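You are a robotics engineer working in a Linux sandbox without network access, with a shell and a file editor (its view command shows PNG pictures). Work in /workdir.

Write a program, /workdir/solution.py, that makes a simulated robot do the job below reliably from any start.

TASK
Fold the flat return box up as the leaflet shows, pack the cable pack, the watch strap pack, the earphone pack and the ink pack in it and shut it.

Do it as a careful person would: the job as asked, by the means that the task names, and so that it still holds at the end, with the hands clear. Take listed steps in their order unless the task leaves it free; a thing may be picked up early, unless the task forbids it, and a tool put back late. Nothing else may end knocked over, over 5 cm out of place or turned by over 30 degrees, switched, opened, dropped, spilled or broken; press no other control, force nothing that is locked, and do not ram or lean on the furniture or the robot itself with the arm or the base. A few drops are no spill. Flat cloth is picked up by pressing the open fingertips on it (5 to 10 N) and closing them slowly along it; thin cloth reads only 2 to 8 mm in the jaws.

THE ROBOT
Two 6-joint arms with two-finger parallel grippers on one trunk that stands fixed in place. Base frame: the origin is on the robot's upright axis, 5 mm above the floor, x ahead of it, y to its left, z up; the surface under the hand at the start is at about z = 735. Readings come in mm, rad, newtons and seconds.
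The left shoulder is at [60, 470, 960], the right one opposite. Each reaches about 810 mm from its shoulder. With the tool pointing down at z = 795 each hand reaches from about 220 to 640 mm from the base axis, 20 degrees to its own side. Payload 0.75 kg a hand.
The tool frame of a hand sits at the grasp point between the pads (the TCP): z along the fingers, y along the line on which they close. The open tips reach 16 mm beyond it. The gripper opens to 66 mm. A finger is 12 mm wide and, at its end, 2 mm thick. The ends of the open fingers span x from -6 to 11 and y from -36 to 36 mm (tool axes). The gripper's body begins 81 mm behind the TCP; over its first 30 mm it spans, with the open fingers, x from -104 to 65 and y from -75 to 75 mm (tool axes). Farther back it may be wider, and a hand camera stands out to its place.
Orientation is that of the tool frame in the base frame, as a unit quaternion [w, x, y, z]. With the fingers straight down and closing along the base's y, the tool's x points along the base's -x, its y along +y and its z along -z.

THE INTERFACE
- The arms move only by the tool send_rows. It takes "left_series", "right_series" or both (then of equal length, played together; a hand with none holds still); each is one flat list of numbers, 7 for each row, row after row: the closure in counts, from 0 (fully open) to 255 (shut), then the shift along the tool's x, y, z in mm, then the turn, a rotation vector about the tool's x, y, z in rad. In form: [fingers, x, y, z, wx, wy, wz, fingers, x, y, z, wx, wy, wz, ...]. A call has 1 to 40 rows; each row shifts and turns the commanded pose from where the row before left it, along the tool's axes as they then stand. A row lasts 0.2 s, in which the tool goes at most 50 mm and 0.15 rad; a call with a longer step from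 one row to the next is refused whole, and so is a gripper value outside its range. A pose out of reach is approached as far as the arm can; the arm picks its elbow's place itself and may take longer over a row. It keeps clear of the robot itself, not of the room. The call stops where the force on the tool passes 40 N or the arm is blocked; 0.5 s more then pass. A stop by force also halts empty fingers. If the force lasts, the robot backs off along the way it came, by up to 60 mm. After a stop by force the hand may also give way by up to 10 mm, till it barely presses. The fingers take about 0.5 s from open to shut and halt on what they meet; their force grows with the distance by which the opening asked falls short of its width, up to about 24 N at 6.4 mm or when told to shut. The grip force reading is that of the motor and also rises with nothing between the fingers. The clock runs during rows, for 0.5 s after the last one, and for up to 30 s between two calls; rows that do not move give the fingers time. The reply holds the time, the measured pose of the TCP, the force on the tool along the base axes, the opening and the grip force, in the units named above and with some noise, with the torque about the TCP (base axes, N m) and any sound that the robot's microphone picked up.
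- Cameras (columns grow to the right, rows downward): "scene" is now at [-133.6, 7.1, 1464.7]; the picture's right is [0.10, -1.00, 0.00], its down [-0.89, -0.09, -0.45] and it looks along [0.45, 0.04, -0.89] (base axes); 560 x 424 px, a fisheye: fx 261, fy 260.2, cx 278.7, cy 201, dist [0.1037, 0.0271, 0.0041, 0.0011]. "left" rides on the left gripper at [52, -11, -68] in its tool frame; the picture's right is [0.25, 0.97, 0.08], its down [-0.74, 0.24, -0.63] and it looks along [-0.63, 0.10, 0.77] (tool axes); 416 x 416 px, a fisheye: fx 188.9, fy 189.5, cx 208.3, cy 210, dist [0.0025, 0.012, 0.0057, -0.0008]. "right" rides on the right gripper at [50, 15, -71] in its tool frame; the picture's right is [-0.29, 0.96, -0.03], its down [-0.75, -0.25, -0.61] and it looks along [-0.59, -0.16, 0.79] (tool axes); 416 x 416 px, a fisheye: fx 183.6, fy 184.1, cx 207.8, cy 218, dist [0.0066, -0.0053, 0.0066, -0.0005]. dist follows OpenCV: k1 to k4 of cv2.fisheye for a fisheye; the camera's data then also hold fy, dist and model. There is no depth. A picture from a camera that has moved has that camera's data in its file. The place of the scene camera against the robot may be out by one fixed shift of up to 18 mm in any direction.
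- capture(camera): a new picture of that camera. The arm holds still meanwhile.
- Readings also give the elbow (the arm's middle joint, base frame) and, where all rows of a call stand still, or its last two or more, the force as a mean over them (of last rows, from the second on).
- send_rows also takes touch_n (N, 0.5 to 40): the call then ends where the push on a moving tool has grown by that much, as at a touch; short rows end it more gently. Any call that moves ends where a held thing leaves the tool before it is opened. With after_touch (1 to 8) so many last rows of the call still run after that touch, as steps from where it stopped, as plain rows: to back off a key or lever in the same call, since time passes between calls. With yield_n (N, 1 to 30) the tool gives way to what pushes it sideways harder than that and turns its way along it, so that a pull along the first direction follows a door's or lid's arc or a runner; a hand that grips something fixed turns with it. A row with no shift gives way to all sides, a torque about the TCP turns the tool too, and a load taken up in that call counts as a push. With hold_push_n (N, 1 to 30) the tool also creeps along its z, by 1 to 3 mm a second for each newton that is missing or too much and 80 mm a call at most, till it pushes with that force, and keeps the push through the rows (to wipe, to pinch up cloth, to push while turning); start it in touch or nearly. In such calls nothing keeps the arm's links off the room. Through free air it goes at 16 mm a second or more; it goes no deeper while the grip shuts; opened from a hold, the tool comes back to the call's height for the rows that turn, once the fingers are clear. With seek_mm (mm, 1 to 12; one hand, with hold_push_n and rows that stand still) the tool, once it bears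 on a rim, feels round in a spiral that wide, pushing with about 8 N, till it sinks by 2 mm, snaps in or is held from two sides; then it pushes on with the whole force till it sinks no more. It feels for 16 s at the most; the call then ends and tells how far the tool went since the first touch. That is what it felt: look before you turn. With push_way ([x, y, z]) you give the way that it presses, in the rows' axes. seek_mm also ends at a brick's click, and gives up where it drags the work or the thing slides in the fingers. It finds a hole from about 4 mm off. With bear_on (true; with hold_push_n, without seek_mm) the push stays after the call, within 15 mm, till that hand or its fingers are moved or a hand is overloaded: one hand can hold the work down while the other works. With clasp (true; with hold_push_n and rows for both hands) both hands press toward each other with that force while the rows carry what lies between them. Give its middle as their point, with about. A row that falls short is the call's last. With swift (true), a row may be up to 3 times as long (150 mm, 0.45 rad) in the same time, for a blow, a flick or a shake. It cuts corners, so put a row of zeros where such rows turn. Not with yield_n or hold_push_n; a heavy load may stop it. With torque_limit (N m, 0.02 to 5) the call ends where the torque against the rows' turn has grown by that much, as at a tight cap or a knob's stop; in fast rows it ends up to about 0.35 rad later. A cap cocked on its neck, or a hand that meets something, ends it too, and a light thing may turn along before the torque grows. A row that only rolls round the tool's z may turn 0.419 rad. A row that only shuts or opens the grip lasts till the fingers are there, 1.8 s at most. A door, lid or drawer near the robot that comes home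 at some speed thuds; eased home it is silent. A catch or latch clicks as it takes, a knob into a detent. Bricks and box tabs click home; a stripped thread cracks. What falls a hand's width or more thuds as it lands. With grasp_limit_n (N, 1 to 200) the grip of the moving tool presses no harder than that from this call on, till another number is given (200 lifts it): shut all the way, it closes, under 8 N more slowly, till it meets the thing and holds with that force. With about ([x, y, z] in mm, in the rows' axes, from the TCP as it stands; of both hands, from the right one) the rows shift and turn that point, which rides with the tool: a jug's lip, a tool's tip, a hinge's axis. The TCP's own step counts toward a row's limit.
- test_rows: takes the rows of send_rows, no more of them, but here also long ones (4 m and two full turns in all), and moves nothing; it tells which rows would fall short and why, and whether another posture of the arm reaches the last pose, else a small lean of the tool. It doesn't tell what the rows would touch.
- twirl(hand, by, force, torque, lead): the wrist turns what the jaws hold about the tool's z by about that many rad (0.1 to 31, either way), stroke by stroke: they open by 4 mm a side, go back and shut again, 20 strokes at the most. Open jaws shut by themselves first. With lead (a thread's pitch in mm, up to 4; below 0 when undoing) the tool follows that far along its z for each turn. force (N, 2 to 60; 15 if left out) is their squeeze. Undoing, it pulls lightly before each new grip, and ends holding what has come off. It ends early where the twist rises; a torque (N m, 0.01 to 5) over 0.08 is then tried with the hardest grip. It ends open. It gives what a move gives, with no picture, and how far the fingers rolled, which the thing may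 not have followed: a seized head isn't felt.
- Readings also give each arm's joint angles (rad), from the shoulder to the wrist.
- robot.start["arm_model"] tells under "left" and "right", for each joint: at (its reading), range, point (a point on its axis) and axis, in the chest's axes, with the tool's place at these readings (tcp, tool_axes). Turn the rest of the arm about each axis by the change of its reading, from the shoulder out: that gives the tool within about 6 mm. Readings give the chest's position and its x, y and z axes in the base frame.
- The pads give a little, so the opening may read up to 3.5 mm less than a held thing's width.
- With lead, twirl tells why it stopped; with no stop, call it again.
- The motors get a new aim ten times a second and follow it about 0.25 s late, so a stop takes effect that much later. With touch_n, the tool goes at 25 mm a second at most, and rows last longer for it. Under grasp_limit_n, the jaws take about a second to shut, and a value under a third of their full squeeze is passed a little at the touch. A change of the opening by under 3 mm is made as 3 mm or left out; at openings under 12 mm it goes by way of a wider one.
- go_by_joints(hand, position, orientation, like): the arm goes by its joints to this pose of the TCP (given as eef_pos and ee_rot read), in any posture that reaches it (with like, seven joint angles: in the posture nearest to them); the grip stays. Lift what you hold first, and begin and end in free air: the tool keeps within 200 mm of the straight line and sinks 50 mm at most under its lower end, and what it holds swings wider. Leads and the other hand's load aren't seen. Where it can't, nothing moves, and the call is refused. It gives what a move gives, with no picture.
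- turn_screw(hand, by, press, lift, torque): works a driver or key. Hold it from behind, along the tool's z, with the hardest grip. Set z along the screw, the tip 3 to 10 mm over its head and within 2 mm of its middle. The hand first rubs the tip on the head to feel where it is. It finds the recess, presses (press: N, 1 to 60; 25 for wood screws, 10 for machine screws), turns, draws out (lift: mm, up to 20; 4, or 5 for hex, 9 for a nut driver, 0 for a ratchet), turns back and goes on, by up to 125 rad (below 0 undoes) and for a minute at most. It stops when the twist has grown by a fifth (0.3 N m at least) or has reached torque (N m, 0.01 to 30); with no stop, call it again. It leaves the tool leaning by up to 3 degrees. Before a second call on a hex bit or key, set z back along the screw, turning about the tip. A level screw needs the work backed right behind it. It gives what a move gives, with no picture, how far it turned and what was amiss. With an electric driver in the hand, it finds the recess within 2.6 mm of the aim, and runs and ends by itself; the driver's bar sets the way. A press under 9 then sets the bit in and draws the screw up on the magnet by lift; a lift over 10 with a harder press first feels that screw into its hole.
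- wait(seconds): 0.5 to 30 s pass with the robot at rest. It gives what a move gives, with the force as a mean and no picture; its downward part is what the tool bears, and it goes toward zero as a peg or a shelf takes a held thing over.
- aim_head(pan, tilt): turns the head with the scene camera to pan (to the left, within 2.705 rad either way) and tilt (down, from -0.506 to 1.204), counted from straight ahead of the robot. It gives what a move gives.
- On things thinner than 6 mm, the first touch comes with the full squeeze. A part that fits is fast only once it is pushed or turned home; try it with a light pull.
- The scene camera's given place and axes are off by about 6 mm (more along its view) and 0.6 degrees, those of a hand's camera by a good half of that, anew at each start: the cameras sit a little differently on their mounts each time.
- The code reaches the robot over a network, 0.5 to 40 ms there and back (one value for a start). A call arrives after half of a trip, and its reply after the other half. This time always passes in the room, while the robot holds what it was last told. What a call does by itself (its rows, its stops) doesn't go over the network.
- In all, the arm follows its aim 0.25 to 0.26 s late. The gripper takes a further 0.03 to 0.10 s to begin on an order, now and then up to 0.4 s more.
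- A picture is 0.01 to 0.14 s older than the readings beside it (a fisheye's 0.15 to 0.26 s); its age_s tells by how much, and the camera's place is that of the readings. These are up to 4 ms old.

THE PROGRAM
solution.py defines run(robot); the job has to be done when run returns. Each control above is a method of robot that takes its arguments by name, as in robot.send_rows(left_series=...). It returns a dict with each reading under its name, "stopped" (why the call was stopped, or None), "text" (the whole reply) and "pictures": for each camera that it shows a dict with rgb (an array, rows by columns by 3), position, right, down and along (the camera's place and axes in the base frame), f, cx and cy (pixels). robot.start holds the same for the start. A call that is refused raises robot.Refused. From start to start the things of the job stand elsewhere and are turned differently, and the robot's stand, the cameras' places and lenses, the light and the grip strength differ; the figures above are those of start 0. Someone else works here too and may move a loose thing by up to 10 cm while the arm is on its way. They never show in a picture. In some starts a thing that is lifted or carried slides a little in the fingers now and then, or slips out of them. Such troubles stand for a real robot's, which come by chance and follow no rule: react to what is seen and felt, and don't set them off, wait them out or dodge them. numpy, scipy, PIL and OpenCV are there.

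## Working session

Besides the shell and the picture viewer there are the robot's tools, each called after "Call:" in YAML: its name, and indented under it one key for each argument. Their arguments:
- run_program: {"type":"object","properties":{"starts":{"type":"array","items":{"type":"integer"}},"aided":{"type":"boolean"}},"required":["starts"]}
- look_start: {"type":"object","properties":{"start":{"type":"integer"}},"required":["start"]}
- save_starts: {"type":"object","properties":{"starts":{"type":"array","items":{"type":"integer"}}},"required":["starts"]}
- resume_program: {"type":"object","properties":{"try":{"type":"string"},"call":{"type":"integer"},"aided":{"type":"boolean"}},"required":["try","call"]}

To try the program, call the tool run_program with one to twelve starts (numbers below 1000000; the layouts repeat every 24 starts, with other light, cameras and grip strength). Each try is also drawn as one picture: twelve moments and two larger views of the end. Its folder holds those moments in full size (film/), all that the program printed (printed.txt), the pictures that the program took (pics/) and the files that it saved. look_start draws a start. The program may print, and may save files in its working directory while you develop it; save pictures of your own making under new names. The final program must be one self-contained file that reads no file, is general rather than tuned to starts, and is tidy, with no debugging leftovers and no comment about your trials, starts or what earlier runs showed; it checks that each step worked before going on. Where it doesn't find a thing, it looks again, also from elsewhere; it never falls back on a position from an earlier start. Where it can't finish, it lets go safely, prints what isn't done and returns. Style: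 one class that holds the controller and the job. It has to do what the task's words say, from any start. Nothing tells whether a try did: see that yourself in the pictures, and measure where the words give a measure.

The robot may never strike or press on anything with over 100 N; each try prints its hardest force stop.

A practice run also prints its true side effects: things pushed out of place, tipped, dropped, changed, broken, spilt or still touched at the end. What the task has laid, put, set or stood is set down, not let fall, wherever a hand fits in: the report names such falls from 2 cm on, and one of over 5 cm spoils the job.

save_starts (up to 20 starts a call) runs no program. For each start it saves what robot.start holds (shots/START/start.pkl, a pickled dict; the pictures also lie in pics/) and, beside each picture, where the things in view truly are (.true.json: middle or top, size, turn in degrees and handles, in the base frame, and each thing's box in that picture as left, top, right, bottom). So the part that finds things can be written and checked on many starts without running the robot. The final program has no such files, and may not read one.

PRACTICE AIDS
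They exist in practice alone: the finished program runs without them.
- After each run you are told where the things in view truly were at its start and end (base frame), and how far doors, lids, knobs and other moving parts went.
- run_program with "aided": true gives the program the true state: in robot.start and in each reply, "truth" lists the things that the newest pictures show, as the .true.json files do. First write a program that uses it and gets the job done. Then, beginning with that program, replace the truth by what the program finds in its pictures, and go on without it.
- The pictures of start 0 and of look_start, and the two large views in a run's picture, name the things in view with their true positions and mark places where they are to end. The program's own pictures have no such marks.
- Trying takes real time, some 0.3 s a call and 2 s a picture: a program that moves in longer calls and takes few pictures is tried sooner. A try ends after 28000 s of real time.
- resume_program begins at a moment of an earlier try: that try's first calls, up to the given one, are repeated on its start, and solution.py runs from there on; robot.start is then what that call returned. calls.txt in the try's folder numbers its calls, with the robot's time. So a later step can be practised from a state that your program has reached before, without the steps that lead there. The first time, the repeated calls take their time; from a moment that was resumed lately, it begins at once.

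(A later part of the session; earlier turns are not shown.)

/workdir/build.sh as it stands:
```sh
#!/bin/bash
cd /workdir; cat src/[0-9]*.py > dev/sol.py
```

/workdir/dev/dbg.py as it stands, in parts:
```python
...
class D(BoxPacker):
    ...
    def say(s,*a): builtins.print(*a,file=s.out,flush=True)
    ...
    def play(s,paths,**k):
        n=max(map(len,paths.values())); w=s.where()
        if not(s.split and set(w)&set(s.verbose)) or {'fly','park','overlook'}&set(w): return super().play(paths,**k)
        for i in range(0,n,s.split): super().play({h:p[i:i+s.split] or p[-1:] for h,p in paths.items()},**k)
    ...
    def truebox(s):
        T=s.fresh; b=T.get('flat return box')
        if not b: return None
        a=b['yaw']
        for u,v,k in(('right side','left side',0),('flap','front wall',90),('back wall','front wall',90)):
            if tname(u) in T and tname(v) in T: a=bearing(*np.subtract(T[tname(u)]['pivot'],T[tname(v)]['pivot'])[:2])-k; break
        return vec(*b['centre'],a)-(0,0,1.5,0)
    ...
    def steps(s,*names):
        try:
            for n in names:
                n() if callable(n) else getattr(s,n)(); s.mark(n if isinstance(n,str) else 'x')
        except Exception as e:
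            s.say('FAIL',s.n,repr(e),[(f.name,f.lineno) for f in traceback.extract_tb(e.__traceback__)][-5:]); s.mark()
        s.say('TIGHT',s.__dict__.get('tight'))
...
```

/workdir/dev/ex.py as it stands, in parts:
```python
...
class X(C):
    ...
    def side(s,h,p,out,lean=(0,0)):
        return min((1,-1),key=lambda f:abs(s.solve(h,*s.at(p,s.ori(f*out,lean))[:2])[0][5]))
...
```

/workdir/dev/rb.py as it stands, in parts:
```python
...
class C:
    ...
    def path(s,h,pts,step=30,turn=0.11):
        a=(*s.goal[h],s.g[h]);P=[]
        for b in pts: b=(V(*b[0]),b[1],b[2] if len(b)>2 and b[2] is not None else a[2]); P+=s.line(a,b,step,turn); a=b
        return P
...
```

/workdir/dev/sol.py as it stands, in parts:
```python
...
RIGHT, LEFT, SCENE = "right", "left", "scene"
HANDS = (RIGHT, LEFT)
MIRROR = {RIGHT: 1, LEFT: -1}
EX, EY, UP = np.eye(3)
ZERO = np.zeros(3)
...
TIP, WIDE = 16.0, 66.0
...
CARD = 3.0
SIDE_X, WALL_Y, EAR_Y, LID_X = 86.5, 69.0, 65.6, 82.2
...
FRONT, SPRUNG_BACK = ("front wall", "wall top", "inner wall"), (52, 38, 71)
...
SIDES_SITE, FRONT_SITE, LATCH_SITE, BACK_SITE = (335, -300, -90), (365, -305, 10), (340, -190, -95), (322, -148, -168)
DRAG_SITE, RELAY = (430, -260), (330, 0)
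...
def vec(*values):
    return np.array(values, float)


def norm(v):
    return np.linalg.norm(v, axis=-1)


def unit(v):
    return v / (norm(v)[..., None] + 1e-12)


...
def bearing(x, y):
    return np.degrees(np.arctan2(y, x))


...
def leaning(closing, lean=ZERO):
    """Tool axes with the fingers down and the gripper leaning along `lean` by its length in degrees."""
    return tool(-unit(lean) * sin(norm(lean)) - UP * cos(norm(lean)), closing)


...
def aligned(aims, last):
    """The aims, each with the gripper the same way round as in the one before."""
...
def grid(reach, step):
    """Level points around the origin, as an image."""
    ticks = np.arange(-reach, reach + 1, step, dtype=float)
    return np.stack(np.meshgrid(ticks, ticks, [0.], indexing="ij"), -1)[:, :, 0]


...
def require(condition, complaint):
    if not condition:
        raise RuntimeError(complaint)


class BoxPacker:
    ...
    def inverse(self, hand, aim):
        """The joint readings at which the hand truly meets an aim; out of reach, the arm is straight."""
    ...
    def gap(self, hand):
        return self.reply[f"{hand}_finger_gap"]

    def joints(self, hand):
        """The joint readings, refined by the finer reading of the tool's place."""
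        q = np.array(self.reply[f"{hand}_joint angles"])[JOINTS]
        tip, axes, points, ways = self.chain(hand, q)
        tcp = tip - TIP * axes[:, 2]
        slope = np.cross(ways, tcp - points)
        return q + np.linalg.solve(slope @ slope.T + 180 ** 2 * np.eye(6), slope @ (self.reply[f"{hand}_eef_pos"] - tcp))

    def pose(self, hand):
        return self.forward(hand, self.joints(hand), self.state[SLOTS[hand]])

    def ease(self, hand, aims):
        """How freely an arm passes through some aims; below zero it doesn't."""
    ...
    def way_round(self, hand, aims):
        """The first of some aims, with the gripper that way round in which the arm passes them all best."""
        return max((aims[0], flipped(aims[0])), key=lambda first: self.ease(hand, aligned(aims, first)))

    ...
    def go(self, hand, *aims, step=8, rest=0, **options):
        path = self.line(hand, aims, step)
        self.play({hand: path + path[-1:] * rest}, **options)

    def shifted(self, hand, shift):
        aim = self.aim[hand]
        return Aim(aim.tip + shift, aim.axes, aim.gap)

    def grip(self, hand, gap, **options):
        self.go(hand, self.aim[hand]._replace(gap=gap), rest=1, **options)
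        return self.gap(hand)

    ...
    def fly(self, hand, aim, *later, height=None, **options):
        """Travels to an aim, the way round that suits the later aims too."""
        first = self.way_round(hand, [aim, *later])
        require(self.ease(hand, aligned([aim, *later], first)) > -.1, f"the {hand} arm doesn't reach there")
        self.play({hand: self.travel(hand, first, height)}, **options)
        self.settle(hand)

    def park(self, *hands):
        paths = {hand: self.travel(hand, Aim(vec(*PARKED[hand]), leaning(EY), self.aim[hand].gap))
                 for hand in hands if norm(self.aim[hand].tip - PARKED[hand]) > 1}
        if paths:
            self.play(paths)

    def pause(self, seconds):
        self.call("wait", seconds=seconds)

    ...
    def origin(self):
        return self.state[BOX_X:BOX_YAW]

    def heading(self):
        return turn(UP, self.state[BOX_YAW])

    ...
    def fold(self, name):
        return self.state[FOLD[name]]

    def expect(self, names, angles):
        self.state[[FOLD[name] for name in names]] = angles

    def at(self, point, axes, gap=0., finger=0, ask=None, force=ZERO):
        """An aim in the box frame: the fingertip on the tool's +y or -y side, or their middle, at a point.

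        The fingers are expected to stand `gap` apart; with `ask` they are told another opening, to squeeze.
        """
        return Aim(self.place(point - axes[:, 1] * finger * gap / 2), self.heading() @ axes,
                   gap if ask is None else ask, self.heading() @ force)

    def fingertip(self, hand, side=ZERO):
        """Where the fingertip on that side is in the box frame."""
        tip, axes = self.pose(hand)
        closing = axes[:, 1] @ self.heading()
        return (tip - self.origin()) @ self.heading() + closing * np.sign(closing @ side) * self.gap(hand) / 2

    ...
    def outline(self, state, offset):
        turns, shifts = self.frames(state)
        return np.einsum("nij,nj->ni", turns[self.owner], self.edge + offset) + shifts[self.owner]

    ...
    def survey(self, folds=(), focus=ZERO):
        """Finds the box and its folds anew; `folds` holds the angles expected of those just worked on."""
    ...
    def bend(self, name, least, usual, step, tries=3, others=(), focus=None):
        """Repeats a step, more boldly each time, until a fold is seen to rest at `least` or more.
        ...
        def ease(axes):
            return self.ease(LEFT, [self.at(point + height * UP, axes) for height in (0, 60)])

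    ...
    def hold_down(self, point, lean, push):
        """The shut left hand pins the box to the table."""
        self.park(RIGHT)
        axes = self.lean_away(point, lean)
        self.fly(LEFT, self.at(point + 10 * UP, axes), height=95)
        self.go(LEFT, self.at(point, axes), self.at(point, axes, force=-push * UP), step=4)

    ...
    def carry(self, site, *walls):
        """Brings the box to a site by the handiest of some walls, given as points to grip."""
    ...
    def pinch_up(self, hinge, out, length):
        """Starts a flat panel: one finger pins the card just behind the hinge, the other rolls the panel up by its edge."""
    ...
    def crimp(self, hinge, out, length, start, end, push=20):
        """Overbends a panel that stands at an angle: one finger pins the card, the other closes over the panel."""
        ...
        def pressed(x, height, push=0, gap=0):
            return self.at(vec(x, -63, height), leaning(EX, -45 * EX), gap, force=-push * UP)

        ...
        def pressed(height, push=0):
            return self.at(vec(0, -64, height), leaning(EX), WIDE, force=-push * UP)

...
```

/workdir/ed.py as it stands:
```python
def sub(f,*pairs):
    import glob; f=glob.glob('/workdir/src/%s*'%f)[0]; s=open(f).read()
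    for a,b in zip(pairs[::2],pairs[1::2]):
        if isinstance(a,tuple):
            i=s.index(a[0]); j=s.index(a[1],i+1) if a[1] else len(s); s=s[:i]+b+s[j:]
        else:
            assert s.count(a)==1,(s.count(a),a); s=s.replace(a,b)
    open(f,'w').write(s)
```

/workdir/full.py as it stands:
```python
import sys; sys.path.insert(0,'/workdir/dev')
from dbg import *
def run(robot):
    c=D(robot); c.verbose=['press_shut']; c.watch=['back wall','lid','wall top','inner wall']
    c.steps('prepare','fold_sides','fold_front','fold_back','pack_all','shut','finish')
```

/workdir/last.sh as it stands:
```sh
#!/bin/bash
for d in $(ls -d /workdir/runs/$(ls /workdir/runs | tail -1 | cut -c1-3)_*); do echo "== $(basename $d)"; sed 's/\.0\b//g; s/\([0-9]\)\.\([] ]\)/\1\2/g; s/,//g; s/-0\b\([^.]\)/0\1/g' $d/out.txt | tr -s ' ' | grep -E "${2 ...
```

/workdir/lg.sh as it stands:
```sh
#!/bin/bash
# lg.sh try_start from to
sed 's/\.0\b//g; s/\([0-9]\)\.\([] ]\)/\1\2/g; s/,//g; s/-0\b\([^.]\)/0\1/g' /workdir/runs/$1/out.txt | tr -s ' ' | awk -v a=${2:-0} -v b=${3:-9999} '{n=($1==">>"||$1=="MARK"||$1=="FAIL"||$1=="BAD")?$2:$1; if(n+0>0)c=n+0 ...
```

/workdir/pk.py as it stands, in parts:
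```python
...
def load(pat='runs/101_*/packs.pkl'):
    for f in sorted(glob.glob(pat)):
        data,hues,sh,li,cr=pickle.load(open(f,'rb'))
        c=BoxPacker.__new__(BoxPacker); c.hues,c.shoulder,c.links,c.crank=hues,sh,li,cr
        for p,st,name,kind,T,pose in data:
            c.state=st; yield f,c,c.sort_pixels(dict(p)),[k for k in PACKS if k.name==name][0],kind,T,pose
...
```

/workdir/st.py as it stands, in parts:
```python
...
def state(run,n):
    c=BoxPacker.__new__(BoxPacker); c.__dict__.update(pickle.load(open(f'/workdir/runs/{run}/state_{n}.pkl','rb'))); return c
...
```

```bash
cd /workdir && python - <<'E'
from ed import sub
sub(3,'''        self.fly(LEFT, pressed(-110, 110), pressed(-66, 45))
''','''        self.grip(RIGHT, 12)
        self.grip(RIGHT, 0)
        self.fly(LEFT, pressed(-110, 110), pressed(-66, 45))
''',
'''        def pressed(x, height, push=0):
            return self.at(vec(x, -63, height), leaning(EX, -45 * EX), force=-push * UP)''',
'''        def pressed(x, height, push=0, gap=0):
            return self.at(vec(x, -63, height), leaning(EX, -45 * EX), gap, force=-push * UP)''',
('        for push, squeeze in ((20, 13)','    def fold_front'),
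'''        for push, squeeze in ((20, 13), (24, 10), (26, 8), (28, 6), (28, 5), (28, 4), (30, 3)):
            self.go(LEFT, pressed(-66, 50, push), pressing=True)
            self.grip(RIGHT, 0, grasp_limit_n=squeeze)
            if "click" in self.heard:
                self.grip(RIGHT, 18)
                self.pause(6)
                break
        self.grip(RIGHT, self.aim[RIGHT].gap, grasp_limit_n=200)
        self.go(LEFT, pressed(-66, 50), rest=2)
        self.go(LEFT, pressed(-68, 60, gap=12), pressed(-110, 90, gap=12))
        self.park(LEFT)
        self.grip(RIGHT, 30)
        require("click" in self.heard, "its tabs don't snap in")

''',
'''                self.hold_down(vec(-20, 140, 2.5), 42, 16)
                self.survey()
            try:''','''                self.hold_down(vec(-20, 140, 2.5), 42, 16)
                if self.fold("wall top") > 60:
                    self.expect(FRONT, SPRUNG_BACK)
                self.survey({name: self.fold(name) for name in FRONT})
            try:''')
E
./build.sh; for d in runs/11[0-3]_*; do echo == $d; ./lg.sh $(basename $d) 50 200 | grep -B3 -A1 'side: ' | cut -c1-120; done 2>/dev/null | head -120
```

```text
== runs/110_start25
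== runs/110_start26
79 140s [ 464 -260 -132] e 0 0 0 181/2 rs=67(67)
86 167s [ 465 -258 -133] e 2 2 0 209/2 rs=87(87) rfe=-13(-12) rbe=-14(-13)
93 180s [ 334 -301 -91] e -1 1 0 169/2
left side: it slipped from the fingers
104 205s [ 333 -309 -90] e 0 0 0 148/0 ls=3(2)
== runs/110_start27
83 146s [ 309 -154 -184] e -1 -1 0 188/9 ls=68(68)
90 172s [ 305 -155 -184] e -1 -1 0 178/6 ls=86(85) lfe=0(0) lbe=1(0)
98 187s [ 335 -303 -90] e 0 -2 0 174/6
right side: its edge isn't in the fingers
109 213s [ 336 -296 -91] e 0 0 0 168/2 rs=0(0)
== runs/110_start28
== runs/111_start27
== runs/112_start27
== runs/112_start28
== runs/112_start29
== runs/112_start30
== runs/112_start32
== runs/112_start33
== runs/113_start33
74 134s [ 376 -95 -102] e 0 1 1 160/1 rs=68(68)
82 162s [ 377 -95 -102] e 1 0 0 194/0 rs=88(87) rfe=-13(-13) rbe=-13(-13)
88 176s [ 333 -300 -90] e -1 2 0 188/0
left side: it slipped from the fingers
98 200s [ 329 -310 -88] e 0 0 0 152/0 ls=0(0)
left side: it slipped from the fingers
109 227s [ 326 -314 -86] e 0 1 0 157/0 ls=2(2)
== runs/113_start34
77 148s [ 327 -268 -59] e 0 1 0 152/0 rs=68(67)
85 176s [ 325 -266 -59] e -1 0 0 158/0 rs=87(86) rfe=-7(-8) rbe=-7(-8)
93 188s [ 335 -299 -90] e 0 0 -1 170/0
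left side: it slipped from the fingers
104 214s [ 332 -304 -87] e 1 -1 0 157/0 ls=-1(0)
== runs/113_start35
51 87s [ 481 -305 -183] e 0 0 0 200/0
MARK 51 prepare 87
 >> 58 send stopped in row 18 (right hand): the force on the tool passed its limit at 40 N (the readings are from after 
right side: a hand ran into something
 BAD 62 survey 6/191
== runs/113_start36
== runs/113_start37
84 160s [ 438 -251 -160] e 1 -1 0 166/0 rs=68(69)
92 188s [ 441 -251 -160] e 0 -1 0 189/0 rs=88(87) rfe=-13(-12) rbe=-13(-13)
98 206s [ 333 -299 -90] e 0 1 0 140/3
left side: it slipped from the fingers
109 232s [ 334 -309 -89] e 1 -2 0 114/1 ls=1(2)
== runs/113_start38
75 143s [ 371 -220 -98] e 1 0 0 178/0 rs=67(69)
83 171s [ 371 -218 -98] e 0 1 0 184/0 rs=84(85) rfe=-8(-7) rbe=-6(-7)
91 185s [ 336 -300 -91] e 0 0 0 162/1
left side: it slipped from the fingers
100 209s [ 332 -307 -89] e 1 -1 0 149/0 ls=3(3)
== runs/113_start39
 >> 66 send stopped in row 18 (right hand): LEFT
70 130s [ 532 -291 -197] e 0 -1 0 205/1 rs=37(40)
 >> 74 send stopped in row 23 (right hand): the force on the tool passed its limit at 40 N (the readings are from after 
right side: a hand ran into something
78 148s [ 567 -300 -199] e 0 -1 0 183/10 rs=69(70)
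86 175s [ 600 -318 -201] e 0 -1 0 211/1 rs=70(70) rfe=-1(-1) rbe=-1(-1)
right side: the right arm doesn't reach there
90 181s [ 601 -318 -201] e 0 0 0 209/0 rs=70(70) rfe=-2(-1) rbe=-1(-1)
right side: the right arm doesn't reach there
94 186s [ 600 -318 -201] e -1 -1 0 208/0 rs=72(70) rfe=-2(-1) rbe=-2(-1)
== runs/113_start40
```

```bash
cd /workdir && cat > solution.py <<'E'
import sys; sys.path.insert(0,'/workdir/dev')
from dbg import *
class E(D):
    def tr(s,n): return super().tr(n)+' outer '+str(s.fingertip(RIGHT,-s.side))+' lean %.1f'%np.degrees(np.arcsin((s.pose(RIGHT)[1][:,2]@s.heading())@s.side))+' q'+str(s.joints(RIGHT)*10)
def run(robot):
    c=E(robot,('113_start33',88)); c.verbose=['pinch_up']; c.watch=['left side']; c.side=EX; c.split=4
    c.steps(lambda:c.pinch_up(-EX*SIDE_X,-EX,45))
E
```

```text
(no output)
```

Call:
resume_program:
  try: "113_start33"
  call: 88
  aided: true

```text
start 33: the program ran to its end; ended at 199 s after 12 calls; force stops 0; side effects: the hand isn't clear of flat box; picture: runs/124_start33/film.png
truly, at the start (base frame, mm): flat return box middle [369.0, -105.0, 738.0], turned -104.0 degrees; cable pack middle [306.0, 94.0, 749.0], turned -79.0 degrees; flat return box inside top [371.0, -106.0, 739.0], turned -104.0 degrees; watch strap pack middle [308.0, 174.0, 749.0], turned 147.0 degrees; earphone pack middle [417.0, 98.0, 750.0], turned -119.0 degrees; ink pack middle [388.0, 170.0, 750.0], turned 52.0 degrees; goods tray middle [352.0, 139.0, 742.0], turned 89.0 degrees; flat return box front wall middle [280.0, -83.0, 738.0], turned to -0.0 degrees (shut 90.0, open 0.0); flat return box wall top middle [255.0, -77.0, 738.0], turned to -0.0 degrees (shut 90.0, open 0.0); flat return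 box inner wall middle [230.0, -71.0, 738.0], turned to 0.0 degrees (shut 90.0, open 0.0); flat return box left front ear middle [304.0, 23.0, 738.0], turned to -0.0 degrees (shut 90.0, open 0.0); flat return box right front ear middle [252.0, -189.0, 738.0], turned to -0.0 degrees (shut 90.0, open 0.0); flat return box left side middle [396.0, 1.0, 738.0], turned to 0.0 degrees (shut 90.0, open 0.0); flat return box right side middle [343.0, -211.0, 738.0], turned to 0.0 degrees (shut 90.0, open 0.0); flat return box back wall middle [458.0, -127.0, 738.0], turned to -0.0 degrees (shut 90.0, open 0.0); flat return box left back ear middle [484.0, -22.0, 738.0], turned to 0.0 degrees (shut 90.0, open 0.0)
truly, at the end (base frame, mm): flat return box middle [328.0, -302.0, 738.0], turned -88.0 degrees; cable pack middle [306.0, 99.0, 749.0], turned -80.0 degrees; flat return box inside top [330.0, -302.0, 739.0], turned -88.0 degrees; watch strap pack middle [309.0, 179.0, 749.0], turned 146.0 degrees; earphone pack middle [416.0, 101.0, 750.0], turned -120.0 degrees; ink pack middle [389.0, 174.0, 750.0], turned 51.0 degrees; flat return box left side middle [324.0, -193.0, 738.0], turned to 0.0 degrees (shut 90.0, open 0.0); flat return box left front ear middle [230.0, -197.0, 738.0], turned to 0.3 degrees (shut 90.0, open 0.0); flat return box left back ear middle [415.0, -190.0, 738.0], turned to 0.2 degrees (shut 90.0, open 0.0); flat return box front wall middle [236.0, -306.0, 738.0], turned to 0.0 degrees (shut 90.0, open 0.0); flat return box back wall middle [420.0, -299.0, 738.0], turned to -0.0 degrees (shut 90.0, open 0.0); flat return box wall top middle [211.0, -307.0, 738.0], turned to -0.0 degrees (shut 90.0, open 0.0); flat return box inner wall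 middle [185.0, -308.0, 738.0], turned to -0.0 degrees (shut 90.0, open 0.0); flat return box right side middle [331.0, -390.0, 760.0], turned to 86.9 degrees (shut 90.0, open 0.0); flat return box left lid wing middle [505.0, -197.0, 738.0], turned to 0.1 degrees (shut 90.0, open 0.0); flat return box right front ear middle [238.0, -400.0, 760.0], turned to -12.7 degrees (shut 90.0, open 0.0)
truly, parts that move: flat return box front wall turns from 90 (shut) to 0 (open) degrees: -0 at the start, -0 to 0.1 on the way, 0 at the end; flat return box wall top turns from 90 (shut) to 0 (open) degrees: -0 at the start, -0 to -0 on the way, -0 at the end; flat return box inner wall turns from 90 (shut) to 0 (open) degrees: 0 at the start, 0 to 0 on the way, -0 at the end; flat return box left front ear turns from 90 (shut) to 0 (open) degrees: -0 at the start, -0 to 0.3 on the way, 0.3 at the end; flat return box right front ear turns from 90 (shut) to 0 (open) degrees: -0 at the start, -27.9 to -0 on the way, -12.7 at the end; flat return box left side turns from 90 (shut) to 0 (open) degrees: 0 at the start, 0 to 8.6 on the way, 0 at the end; flat return box right side turns from 90 (shut) to 0 (open) degrees: 0 at the start, 0 to 146.5 on the way, 86.9 at the end; flat return box back wall turns from 90 (shut) to 0 (open) degrees: -0 at the start, -0 to 0.1 on the way, -0 at the end
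```

```bash
cd /workdir && ./last.sh 30 | cut -c1-200
```

```text
== 124_start33
 89 send r [-76.1 1.1 6 ] e [ 1 1 -1] g 61.8 0 F [0 0 2] ls0 outer [-137.9 1.1 4.1] lean 1.8 q[ 7.7 5.2 19.2 1 7.2 7.7]
 92 send r [-76.1 -0.9 2.6] e [ 2 -1 0] g 56.6 0 F [-3 1 10] ls0 outer [-132.7 -1.2 1 ] lean 1.7 q[ 7.7 5.2 19.4 0.9 7 7.7]
 93 send r [-78.3 -1.1 2.4] e [ 1 -1 -1] g 50.6 5 F [-5 2 7] ls0 outer [-128.9 -1.5 0.9] lean 1.7 q[ 7.7 5.2 19.4 0.9 7 7.7]
 94 send r [-77.7 -0.6 5.5] e [1 0 3] g 48 0 F [ 5 -6 19] ls0 outer [-125.4 -1 -0.5] lean 7.2 q[ 8 5.5 18.8 0 8 8.6]
 95 send r [-79.1 -0.5 2.3] e [ 1 0 0] g 45.4 9 F [-5 1 15] ls0 outer [-124.4 -0.9 -0.6] lean 3.6 q[ 7.7 5.3 19.3 0.5 7.3 8 ]
 96 send r [-77.3 -1.8 2.1] e [ 2 -2 -1] g 43.2 8 F [-6 3 13] ls9 outer [-120.3 -2.9 6.9] lean -6.4 q[ 7 4.7 20.5 2.9 5.6 5.1]
 97 send r [-84.5 -4.4 3 ] e [14 -4 -6] g 3.5 0 F [2 1 4] ls0 outer [-87.8 -4.5 4 ] lean -16.6 q[ 5.8 4.4 21.7 7.4 4.6 0.1]
 98 send r [-88.4 -8.2 2.5] e [ 10 -8 -11] g 0 21 F [0 1 10] ls0 outer [-88.4 -8.2 2.5] lean -27.5 q[ 4.9 4.6 22.4 12.8 4.9 -6.2]
 99 send r [-85.8 -12.1 3.2] e [ 10 -12 -14] g 0 21 F [-1 2 4] ls0 outer [-85.8 -12.1 3.2] lean -38 q[ 3.9 5.1 23 16.1 6.4 -10.2]
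 100 send r [-84.9 -14.7 3.8] e [ 10 -14 -15] g 0 21 F [0 0 1] ls0 outer [-84.9 -14.7 3.8] lean -43.6 q[ 3.4 5.5 23.2 17 7.4 -11.7]
FAIL 100 RuntimeError('it slipped from the fingers') [('steps' 77) ('<lambda>' 7) ('pinch_up' 982) ('require' 253)]
TIGHT None
```

```bash
cd /workdir && cat > dev/pin.py <<'E'
from dbg import *
class E(D):
    def tr(s,n): return super().tr(n)+' outer '+str(s.fingertip(RIGHT,-s.side))+' lean %.1f'%np.degrees(np.arcsin((s.pose(RIGHT)[1][:,2]@s.heading())@s.side))+' box'+str(((s.truebox()[:3]+s.off[:3]-s.origin())@s.heading()) if s.truebox() is not None else '')
    def pin(self, hinge, out, length, d=3.5, P=22, S=10, fx=.1, n=18):
        def pinned(lean, push, gap, ask=None, shift=ZERO):
            return self.at(foot + shift, leaning(out, lean * out), gap, -1, ask, -push * (UP + fx * out))
        span, foot = length + d, hinge - d * out + CARD * UP
        self.fly(RIGHT, pinned(1.5, 0, span + 13, shift=4 * UP - 6 * out), pinned(-20, 0, span), pinned(-46, 0, span))
        def log(): self.say('  ',self.fingertip(RIGHT,self.side),'g',self.gap(RIGHT),round(self.reply['right_finger_force']),'F',(self.reply['right_contact_force']@self.heading()).round(),self.tr(self.watch))
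        self.play({RIGHT: [pinned(1.5, push, span + 13, shift=-6 * out) for push in (0, 6, 12)]
                   + [pinned(1.5, 12, span + wider, shift=-(3 + wider / 4) * out) for wider in (8, 4, 0, 0)]});log()
        foot = self.fingertip(RIGHT, -out)
        self.go(RIGHT, pinned(7, 9, span), rest=1);log()
        level = np.clip(bearing(span, foot[2] - self.fingertip(RIGHT, out)[2]), 1.5, 6)
        self.play({RIGHT: [pinned(level, P, span, ask) for ask in (span, span, 0, 0)]}, grasp_limit_n=S);log()
        foot[:2], span = self.fingertip(RIGHT, -out)[:2], self.gap(RIGHT)
        require(span > length - 4, "its edge isn't in the fingers")
        path=[pinned(lean, P, span - 1, 0) for lean in np.linspace(level - 2, -46, n)]
        for i in range(0,n,self.sp):
            self.play({RIGHT: path[i:i+self.sp]}, holding=span - 12);log()
            require(self.gap(RIGHT) > span - 12, "it slipped from the fingers")
        self.play({RIGHT: [pinned(-40, 20, span - 1, 0), pinned(-34, 16, span - 1, 0), pinned(-28, 12, span + 4),
                           pinned(-28, 6, span + 4), pinned(-28, 0, span + 4)]})
        self.grip(RIGHT, span + 4, grasp_limit_n=200)
    def trials(c,side,*variants):
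        out=MIRROR[side]*EX; c.side=-out; c.watch=[side+' side']
        def step(a): c.say(variants[a]); c.pin(out*SIDE_X,out,45,**variants[a])
        c.bend(side+' side',12,20,step,len(variants))
E
cat > solution.py <<'E'
import sys; sys.path.insert(0,'/workdir/dev')
from pin import *
def run(robot):
    c=E(robot,('113_start33',88)); c.sp=2
    c.steps(lambda:c.trials(LEFT,dict(),dict(d=7),dict(d=7,fx=.3),dict(d=7,P=27)))
E
```

```text
(no output)
```

Call:
resume_program:
  try: "113_start33"
  call: 88
  aided: true

```text
start 33: the program ran to its end; ended at 279 s after 58 calls; force stops 0; side effects: none; picture: runs/125_start33/film.png
truly, at the start (base frame, mm): flat return box middle [369.0, -105.0, 738.0], turned -104.0 degrees; cable pack middle [306.0, 94.0, 749.0], turned -79.0 degrees; flat return box inside top [371.0, -106.0, 739.0], turned -104.0 degrees; watch strap pack middle [308.0, 174.0, 749.0], turned 147.0 degrees; earphone pack middle [417.0, 98.0, 750.0], turned -119.0 degrees; ink pack middle [388.0, 170.0, 750.0], turned 52.0 degrees; goods tray middle [352.0, 139.0, 742.0], turned 89.0 degrees; flat return box front wall middle [280.0, -83.0, 738.0], turned to -0.0 degrees (shut 90.0, open 0.0); flat return box wall top middle [255.0, -77.0, 738.0], turned to -0.0 degrees (shut 90.0, open 0.0); flat return box inner wall middle [230.0, -71.0, 738.0], turned to 0.0 degrees (shut 90.0, open 0.0); flat return box left front ear middle [304.0, 23.0, 738.0], turned to -0.0 degrees (shut 90.0, open 0.0); flat return box right front ear middle [252.0, -189.0, 738.0], turned to -0.0 degrees (shut 90.0, open 0.0); flat return box left side middle [396.0, 1.0, 738.0], turned to 0.0 degrees (shut 90.0, open 0.0); flat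 return box right side middle [343.0, -211.0, 738.0], turned to 0.0 degrees (shut 90.0, open 0.0); flat return box back wall middle [458.0, -127.0, 738.0], turned to -0.0 degrees (shut 90.0, open 0.0); flat return box left back ear middle [484.0, -22.0, 738.0], turned to 0.0 degrees (shut 90.0, open 0.0)
truly, at the end (base frame, mm): flat return box middle [337.0, -362.0, 738.0], turned -84.0 degrees; cable pack middle [306.0, 99.0, 749.0], turned -80.0 degrees; flat return box inside top [338.0, -362.0, 739.0], turned -84.0 degrees; watch strap pack middle [309.0, 179.0, 749.0], turned 146.0 degrees; earphone pack middle [416.0, 101.0, 750.0], turned -120.0 degrees; ink pack middle [389.0, 174.0, 750.0], turned 51.0 degrees; flat return box front wall middle [245.0, -372.0, 738.0], turned to 0.1 degrees (shut 90.0, open 0.0); flat return box right side middle [346.0, -450.0, 760.0], turned to 86.6 degrees (shut 90.0, open 0.0); flat return box wall top middle [220.0, -375.0, 738.0], turned to -0.0 degrees (shut 90.0, open 0.0); flat return box right front ear middle [253.0, -466.0, 760.0], turned to -12.6 degrees (shut 90.0, open 0.0); flat return box inner wall middle [194.0, -377.0, 738.0], turned to -0.0 degrees (shut 90.0, open 0.0); flat return box left side middle [325.0, -255.0, 746.0], turned to 20.4 degrees (shut 90.0, open 0.0); flat return box left front ear middle [231.0, -265.0, 746.0], turned to 0.3 degrees (shut 90.0, open 0.0); flat return box back wall middle [428.0, -352.0, 738.0], turned to 0.0 degrees (shut 90.0, open 0.0); flat return box left back ear middle [416.0, -246.0, 746.0], turned to 0.4 degrees (shut 90.0, open 0.0); flat return box lid middle [514.0, -343.0, 738.0], turned to -0.0 degrees (shut 90.0, open 0.0)
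truly, parts that move: flat return box front wall turns from 90 (shut) to 0 (open) degrees: -0 at the start, -0 to 0.1 on the way, 0.1 at the end; flat return box wall top turns from 90 (shut) to 0 (open) degrees: -0 at the start, -0 to -0 on the way, -0 at the end; flat return box inner wall turns from 90 (shut) to 0 (open) degrees: 0 at the start, 0 to 0 on the way, -0 at the end; flat return box left front ear turns from 90 (shut) to 0 (open) degrees: -0 at the start, -0 to 0.3 on the way, 0.3 at the end; flat return box right front ear turns from 90 (shut) to 0 (open) degrees: -0 at the start, -12.7 to -0 on the way, -12.6 at the end; flat return box left side turns from 90 (shut) to 0 (open) degrees: 0 at the start, 0 to 48.4 on the way, 20.4 at the end; flat return box right side turns from 90 (shut) to 0 (open) degrees: 0 at the start, 0 to 87.3 on the way, 86.6 at the end; flat return box back wall turns from 90 (shut) to 0 (open) degrees: -0 at the start, -0 to -0 on the way, 0 at the end
```

```bash
cd /workdir && ./last.sh 50 | cut -c1-200
```

```text
== 125_start33
{}
 [-78.4 -1.1 2.4] g 49.9 5 F [-5 3 8] ls0 outer [-128.3 -1.4 0.7] lean 1.9 box[ 3.5 0.5 -0.6]
 [-77.8 -1 5.5] g 47.4 0 F [ 5 -6 21] ls0 outer [-124.8 -1.4 -0.3] lean 7 box[ 7.5 0.5 -0.6]
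 [-79.5 -1.1 2.3] g 44.2 8 F [-5 2 15] ls0 outer [-123.6 -1.4 -0.4] lean 3.4 box[ 8.5 0.5 -0.6]
 [-77.9 -2.1 1.9] g 43.2 9 F [-5 3 13] ls4 outer [-121.1 -2.9 2.7] lean -1.1 box[10.5 0.6 -0.6]
 [-77.2 -2.4 2.7] g 42.2 8 F [-6 4 14] ls9 outer [-119.1 -3.4 7.4] lean -6.4 box[12.5 0.6 -0.6]
 [-77 -2.6 2.6] g 42.2 8 F [-5 5 15] ls14 outer [-118.3 -3.6 11.3] lean -12 box[12.5 0.6 -0.6]
 [-78.9 -4.2 2.7] g 20.8 0 F [ 1 3 11] ls0 outer [-98.8 -4.6 8.8] lean -17.1 box[10.5 -0.4 -0.6]
left side: it slipped from the fingers
102 200s [ 333 -315 -88] e 1 1 0 177/0 ls=1(0)
{'d': 7}
 [-75.9 0.9 2.5] g 53.8 4 F [-5 3 7] ls1 outer [-129.7 0.5 1.1] lean 1.5 box[ 1.7 -0.1 -0.7]
 [-75.4 1.6 5.8] g 51.5 0 F [ 5 -7 21] ls0 outer [-126.5 0.9 -0.4] lean 7 box[ 5.7 -0.2 -0.7]
 [-75.8 1.6 2.4] g 49.6 9 F [-3 2 17] ls0 outer [-125.3 1 -0.5] lean 3.3 box[ 6.7 -0.2 -0.7]
 [-75.8 1.5 2.4] g 49.3 8 F [-7 4 12] ls5 outer [-125.1 0.7 3.5] lean -1.2 box[ 6.7 -0.2 -0.7]
 [-74.8 1.2 2.7] g 48.6 9 F [-7 4 13] ls10 outer [-123.1 0.1 8.3] lean -6.7 box[ 7.7 -0.3 -0.7]
 [-75.4 0.2 2.7] g 31 0 F [-1 1 13] ls0 outer [-105.8 -0.3 9 ] lean -11.8 box[ 8.7 -0.3 -0.7]
left side: it slipped from the fingers
115 224s [ 335 -326 -87] e 1 1 0 179/0 ls=1(0)
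{'d': 7 'fx': 0.3}
 [-73.5 0 2.4] g 53.4 4 F [-5 1 6] ls0 outer [-126.8 -0.6 0.5] lean 2 box[ 5.8 0.2 -0.8]
 [-70.8 1.1 6.4] g 51.2 0 F [ 5 -8 22] ls0 outer [-121.5 0.5 -0.3] lean 7.5 box[10.9 0.9 -0.8]
 [-70.7 0.3 2.3] g 46.1 8 F [-7 2 12] ls0 outer [-116.7 -0.2 -0.6] lean 3.6 box[14.9 0.7 -0.8]
 [-64.7 -0.2 2.3] g 43.5 8 F [-5 2 11] ls4 outer [-108.2 -1.2 2.9] lean -0.8 box[23.9 1.2 -0.8]
 [-64.3 -0.1 2.4] g 42.9 9 F [-6 3 16] ls9 outer [-107 -1.2 7 ] lean -6.2 box[24.9 1.2 -0.8]
 [-63.9 -0.3 2.3] g 42.9 9 F [-4 1 18] ls14 outer [-105.9 -1.3 11 ] lean -11.7 box[24.9 1.2 -0.8]
 [-64.7 0.5 2.6] g 23 0 F [ 1 1 13] ls0 outer [-86.7 0.2 9.3] lean -17 box[24.9 1.2 -0.8]
left side: it slipped from the fingers
127 248s [ 337 -354 -85] e 0 1 0 199/3 ls=1(0)
{'d': 7 'P': 27}
 [-75.7 -0.9 2.2] g 53.4 5 F [-4 3 6] ls1 outer [-129.1 -0.9 0.7] lean 1.7 box[ 2.6 0.9 -1 ]
 [-73.9 -1.4 6.1] g 50.9 0 F [ 6 -9 26] ls0 outer [-124.4 -1.7 -0.3] lean 7.3 box[ 8.6 0.4 -1 ]
 [-74.2 -1.6 2.5] g 49.3 8 F [-4 3 14] ls1 outer [-123.5 -2 -0.1] lean 3 box[ 8.6 0.4 -1 ]
 [-72.8 -2.5 2.1] g 48.6 9 F [-7 4 15] ls6 outer [-121.4 -3.4 3.2] lean -1.3 box[10.6 0.3 -1 ]
 [-72.5 -2.5 2.4] g 48.3 8 F [-7 5 16] ls12 outer [-120.5 -3.4 8 ] lean -6.7 box[10.6 0.3 -1 ]
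 [-72.2 -2.8 2.5] g 48 9 F [-7 6 16] ls18 outer [-119.1 -3.7 12.9] lean -12.4 box[10.6 0.3 -1 ]
 [-72.2 -2.7 2.6] g 47.7 10 F [-6 5 19] ls24 outer [-117.6 -3.8 17.4] lean -18 box[10.6 0.3 -1 ]
 [-72 -2.8 2.6] g 47.4 9 F [-4 2 28] ls30 outer [-115.5 -3.8 21.3] lean -23.3 box[10.6 0.3 -1 ]
 [-72 -2.5 2.6] g 47 9 F [-4 2 29] ls36 outer [-113.1 -3.5 25.3] lean -28.9 box[10.6 0.3 -1 ]
 [-74.2 -3.2 3 ] g 44.2 7 F [-8 5 23] ls40 outer [-110.6 -3.8 28.1] lean -34.6 box[10.6 0.3 -1 ]
 [-75.7 -4.1 2.8] g 42.2 10 F [-5 5 26] ls43 outer [-108.1 -4.7 29.9] lean -39.9 box[11.6 0.2 -1 ]
 [-75.6 -3.7 3.2] g 42.2 10 F [-3 1 26] ls48 outer [-105.3 -4.3 33.1] lean -45.2 box[12.6 0.1 -1 ]
146 278s [ 338 -366 -84] e 0 1 0 159/2 ls=20(20)
MARK 146 x 278
TIGHT None
```

```bash
cd /workdir && cat st.py; cat > t19.py <<'E'
from st import *
c=state('113_start33',88)
def show(side,site):
    c.state[[40,41,43]]=site; out=MIRROR[side]*EX
    aims=[c.at(out*83+3*UP,leaning(out,out*l),48,-1) for l in np.arange(4,-47,-5)]
    aims=aligned(aims,c.way_round(RIGHT,aims)); q=np.unwrap([c.inverse(RIGHT,a) for a in aims],axis=0)
    cr=[c.at(out*45+3*UP,leaning(out,out*l),g,-1) for l,g in((0,66),(-20,50),(-46,25))]; cr=aligned(cr,c.way_round(RIGHT,cr))
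    o=c.outline(c.state,ZERO)
    print(side,site,'speed',np.abs(np.diff(q,axis=0)).max(0)[[3,5]]/np.radians(5),'q4min %.2f'%q[:,4].min(),'ease %.2f %.2f'%(c.ease(RIGHT,aims),c.ease(RIGHT,cr)),'r %.0f'%norm(aims[0].tip[:2]-c.shoulder[RIGHT][:2]),o.min(0)[:2].round(),o.max(0)[:2].round())
for site in [(335,-300,-90),(340,-250,-90),(380,-300,-50),(400,-300,-30),(410,-290,-10),(410,-290,10),(365,-305,10)]:
    for s in HANDS: show(s,site)
for site in [(380,-230,-130),(400,-230,-160)]: show(RIGHT,site)
E
python t19.py
```

```text
import sys,glob,pickle; sys.path.insert(0,'/workdir/dev')
from dbg import *
def state(run,n):
    c=BoxPacker.__new__(BoxPacker); c.__dict__.update(pickle.load(open(f'/workdir/runs/{run}/state_{n}.pkl','rb'))); return c
def marks(run): return sorted(int(f.split('_')[-1][:-4]) for f in glob.glob(f'/workdir/runs/{run}/state_*.pkl'))
import json
def pic(c,f,cam):
    d=json.load(open(f[:-4]+'.json')); d['rgb']=cv2.imread(f)[:,:,::-1].copy(); d.setdefault('f',d.get('fx'))
    c.call=lambda *a,**k:{'pictures':{cam:d}}; c.park=lambda *a:0
def scenes(run): return sorted(glob.glob(f'/workdir/runs/{run}/pics/*scene.png'),key=lambda f:int(f.split('/')[-1].split('_')[0]))
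right (335, -300, -90) speed [2.4 2.9] q4min 0.44 ease 0.19 0.22 r 282 [ 167. -419.] [ 614. -168.]
left (335, -300, -90) speed [2.9 3.2] q4min 0.46 ease 0.09 0.11 r 390 [ 167. -419.] [ 614. -168.]
right (340, -250, -90) speed [2.2 2.6] q4min 0.46 ease 0.21 0.27 r 302 [ 172. -369.] [ 619. -118.]
left (340, -250, -90) speed [3.  3.2] q4min 0.47 ease 0.07 0.08 r 431 [ 172. -369.] [ 619. -118.]
right (380, -300, -50) speed [1.9 2.2] q4min 0.60 ease 0.25 0.27 r 399 [ 202. -468.] [636. -67.]
left (380, -300, -50) speed [1.8 2.1] q4min 0.61 ease 0.27 0.29 r 356 [ 202. -468.] [636. -67.]
right (400, -300, -30) speed [2.6 2.8] q4min 0.52 ease 0.17 0.17 r 448 [ 233. -483.] [614. -26.]
left (400, -300, -30) speed [1.9 2.3] q4min 0.53 ease 0.27 0.29 r 333 [ 233. -483.] [614. -26.]
right (410, -290, -10) speed [4.1 4.3] q4min 0.37 ease 0.07 0.06 r 483 [ 264. -467.] [566.  -4.]
left (410, -290, -10) speed [1.7 2. ] q4min 0.45 ease 0.20 0.29 r 315 [ 264. -467.] [566.  -4.]
right (410, -290, 10) speed [9.8 9.9] q4min 0.19 ease -0.08 -0.10 r 497 [ 254. -467.] [533.  -4.]
left (410, -290, 10) speed [1.  1.2] q4min 0.38 ease 0.12 0.28 r 293 [ 254. -467.] [533.  -4.]
right (365, -305, 10) speed [10.  10.2] q4min 0.17 ease -0.11 -0.11 r 450 [ 209. -482.] [488. -19.]
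left (365, -305, 10) speed [1.4 1.7] q4min 0.29 ease 0.03 0.18 r 248 [ 209. -482.] [488. -19.]
right (380, -230, -130) speed [1.  1.1] q4min 0.39 ease 0.13 0.28 r 297 [ 202. -463.] [636. -57.]
right (400, -230, -160) speed [0.8 0.9] q4min 0.42 ease 0.16 0.23 r 314 [ 261. -515.] [587. -47.]
```

```bash
cd /workdir && sed -i 's/^for site in \[(335.*/for site in [(345,-300,-50),(345,-270,-55),(345,-330,-50),(345,-270,-45),(345,-300,-60)]:/; /^for site in \[(380,-230/d' t19.py && python t19.py; python - <<'E'
import json,glob,sys
sys.path.insert(0,'/workdir')
from st import *
c=state('113_start33',88)
for k in range(44,len(c.state)): c.state[k]=0
def handiness(side, shift=ZERO):
    out = MIRROR[side] * EX
    aims = [c.at(out * reach + shift @ c.heading(), leaning(out, out * lean), 54, -1) for reach, lean in ((78, 6), (78, -20), (78, -40), (45, -44))]
    return c.ease(RIGHT, aligned(aims, c.way_round(RIGHT, aims)))
for s in range(24):
    f=glob.glob(f'/workdir/shots/{s}/pics/*scene*.true.json')
    T=json.load(open(f[0])); T=T if isinstance(T,list) else T.get('things',T)
    b=[t for t in T if t['name']=='flat return box'][0]; yaw=b['yaw'] if b['yaw']<90 else b['yaw']-360
    c.state[[40,41,43]]=*b['centre'][:2],yaw; o=c.outline(c.state,ZERO)
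    opts=[(round(handiness(sd,vec(x,y,c.state[42])-c.origin()),2),sd,x,y) for sd in HANDS for x in(340,370,400,430) for y in(-230,-270,-310) if o[:,0].max()+x-c.state[40]<625]
    print(s,c.state[[40,41,43]].round(),'xmax %.0f'%o[:,0].max(),'%.2f %.2f'%tuple(map(handiness,HANDS)),*max(opts))
E
```

```text
right (345, -300, -50) speed [2.1 2.4] q4min 0.55 ease 0.25 0.27 r 365 [ 167. -468.] [601. -67.]
left (345, -300, -50) speed [1.9 2.3] q4min 0.56 ease 0.26 0.28 r 332 [ 167. -468.] [601. -67.]
right (345, -270, -55) speed [1.9 2.2] q4min 0.60 ease 0.29 0.30 r 364 [ 163. -431.] [611. -46.]
left (345, -270, -55) speed [1.8 2.1] q4min 0.60 ease 0.23 0.25 r 364 [ 163. -431.] [611. -46.]
right (345, -330, -50) speed [2.3 2.7] q4min 0.51 ease 0.22 0.25 r 359 [ 167. -498.] [601. -97.]
left (345, -330, -50) speed [2.1 2.5] q4min 0.51 ease 0.26 0.25 r 310 [ 167. -498.] [601. -97.]
right (345, -270, -45) speed [2.  2.3] q4min 0.58 ease 0.25 0.27 r 382 [ 171. -444.] [588. -27.]
left (345, -270, -45) speed [1.8 2.2] q4min 0.59 ease 0.26 0.29 r 346 [ 171. -444.] [588. -27.]
right (345, -300, -60) speed [2.  2.3] q4min 0.56 ease 0.28 0.29 r 347 [ 162. -452.] [619. -86.]
left (345, -300, -60) speed [1.9 2.3] q4min 0.57 ease 0.22 0.25 r 350 [ 162. -452.] [619. -86.]Traceback (most recent call last):
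  File "<stdin>", line 16, in <module>
ValueError: max() iterable argument is empty
```

```bash
cd /workdir && cat > t20.py <<'E'
import json,glob,sys
from st import *
c=state('113_start33',88)
for k in range(44,len(c.state)): c.state[k]=0
def handiness(side, shift=ZERO):
    out = MIRROR[side] * EX
    aims = [c.at(out * reach + shift @ c.heading(), leaning(out, out * lean), 54, -1) for reach, lean in ((78, 6), (78, -20), (78, -40), (45, -44))]
    return c.ease(RIGHT, aligned(aims, c.way_round(RIGHT, aims)))
for s in range(24):
    f=glob.glob(f'/workdir/shots/{s}/pics/*scene*.true.json')
    T=json.load(open(f[0])); T=T if isinstance(T,list) else T.get('things',T)
    b=[t for t in T if t['name']=='flat return box'][0]; yaw=b['yaw'] if b['yaw']<90 else b['yaw']-360
    c.state[[40,41,43]]=*b['centre'][:2],yaw; o=c.outline(c.state,ZERO)
    opts=[(round(handiness(sd,vec(x,y,c.state[42])-c.origin()),2),sd,x,y) for sd in HANDS for x in(340,370,400,430) for y in(-230,-270,-310) if o[:,0].max()+x-c.state[40]<630]
    print(s,c.state[[40,41,43]].round(),'xmax %.0f'%o[:,0].max(),'%.2f %.2f'%tuple(map(handiness,HANDS)),*max(opts))
E
python t20.py
```

```text
0 [ 328. -184.  -73.] xmax 614 0.30 0.15 0.3 right 340 -230
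1 [ 343. -191. -106.] xmax 629 0.13 -0.02 0.1 right 340 -230
2 [ 451. -268. -133.] xmax 700 0.18 -0.06 0.04 right 370 -230
3 [ 336. -150. -182.] xmax 470 -0.13 0.18 0.24 right 430 -230
4 [ 315. -120.  -89.] xmax 595 0.24 0.06 0.2 right 340 -230
5 [ 483. -253. -188.] xmax 626 0.15 0.06 0.27 right 430 -230
6 [ 459. -269. -112.] xmax 742 0.27 0.10 0.07 right 340 -230
7 [ 479. -287. -195.] xmax 632 0.22 0.15 0.29 right 430 -230
8 [ 325. -179.  -75.] xmax 611 0.29 0.14 0.29 right 340 -230
9 [ 369. -105. -104.] xmax 656 0.13 0.00 0.11 right 340 -230
10 [ 336. -281.  -57.] xmax 606 0.30 0.24 0.3 right 340 -230
11 [ 479. -306. -183.] xmax 614 0.21 0.04 0.25 right 430 -230
12 [ 344. -212. -182.] xmax 478 -0.08 0.12 0.24 right 430 -230
13 [ 371. -246. -159.] xmax 561 0.04 -0.11 0.15 right 430 -230
14 [ 364. -229.  -98.] xmax 649 0.19 0.07 0.15 right 340 -230
15 [ 514. -287. -196.] xmax 668 0.10 -0.02 0.29 right 430 -230
16 [ 325. -155.  -66.] xmax 606 0.30 0.18 0.3 right 340 -230
17 [ 422. -370. -152.] xmax 631 0.02 -0.18 0.09 right 400 -230
18 [ 415. -359. -138.] xmax 651 0.06 -0.08 0.04 right 370 -230
19 [ 441. -174. -164.] xmax 616 0.10 -0.09 0.16 right 430 -230
20 [ 358. -400. -163.] xmax 536 -0.15 -0.26 0.16 right 430 -230
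21 [ 418. -274. -199.] xmax 575 0.25 0.16 0.29 right 430 -230
22 [ 407. -302.  -66.] xmax 688 0.30 0.25 0.3 right 340 -230
23 [ 487. -244. -121.] xmax 760 0.12 -0.02 0.03 right 340 -230
```

```bash
cd /workdir && python - <<'E'
from ed import sub
sub(0,'(335, -300, -90), (365','(345, -295, -52), (365',
'DRAG_SITE, RELAY = (430, -260), (330, 0)','FREE_TABLE, RELAY = ((165, -520, 0), (630, 20, 2000)), (330, 0)')
sub(3,('    def fold_side(self, side):','    def fold_ear'),'''    def handiness(self, side, shift=ZERO):
        """How freely the right arm would fold a side if the blank were shifted."""
        out = MIRROR[side] * EX
        aims = [self.at(out * reach + shift @ self.heading(), leaning(out, out * lean), 54, -1)
                for reach, lean in ((78, 6), (78, -20), (78, -40), (45, -44))]
        return self.ease(RIGHT, aligned(aims, self.way_round(RIGHT, aims)))

    def draw_near(self, side):
        """Draws the blank over the table under the open fingertips if the arm hardly gets at a side."""
        if self.handiness(side) > .11:
            return
        outline = self.outline(self.state, ZERO)
        least, most = np.minimum(0, FREE_TABLE[0] - outline.min(0)), np.maximum(0, FREE_TABLE[1] - outline.max(0))
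        shift = max(grid(200, 25).reshape(-1, 3).clip(least, most),
                    key=lambda shift: min(.2, self.handiness(side, shift)) - norm(shift) / 4000)
        if norm(shift) > 10:
            start = self.at(vec(0, 40, 2.5), leaning(EY), WIDE)
            end = start._replace(tip=start.tip + shift)
            self.fly(RIGHT, start._replace(tip=start.tip + 8 * UP), end)
            self.go(RIGHT, start, *[aim._replace(force=5 * unit(shift) - 12 * UP) for aim in (start, end)], end, step=6)
            self.survey()

    def fold_side(self, side):
        def start(attempt):
            self.draw_near(side)
            self.pinch_up(out * SIDE_X, out, 45, attempt)

        def overbend(end):
            self.draw_near(side)
            self.crimp(out * SIDE_X, out, 45, min(70, self.fold(name)), end)

        name, out = f"{side} side", MIRROR[side] * EX
        self.bend(name, 12, 20, start, 6)
        self.bend(name, 34, 43, lambda attempt: overbend(86))
        self.bend(name, 58, 72, lambda attempt: overbend(135))
        self.bend(name, 82, 88, lambda attempt: overbend(150 + 6 * attempt),
                  others={f"{side} front ear": -10, f"{side} back ear": -10})

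    def fold_sides(self):
        first, second = sorted(HANDS, key=self.handiness, reverse=True)
        self.fold_side(first)
        self.carry(SIDES_SITE, vec(MIRROR[first] * 87, 0, 25))
        self.fold_side(second)

''',
'def pinch_up(self, hinge, out, length):','def pinch_up(self, hinge, out, length, attempt):',
'''        span, foot = length + 3.5, hinge - 3.5 * out + CARD * UP
''','''        behind, firm = ((3.5, 22), (6.5, 26))[attempt % 2]
        span, foot = length + behind, hinge - behind * out + CARD * UP
''',
'pinned(level, 22, span, ask)','pinned(level, firm, span, ask)','pinned(lean, 22, span - 1, 0)','pinned(lean, firm, span - 1, 0)',
'self.pinch_up(-117.5 * EY, -EY, 46.5)','self.pinch_up(-117.5 * EY, -EY, 46.5, attempt)')
E
./build.sh; cp full.py solution.py
```

```text
(no output)
```

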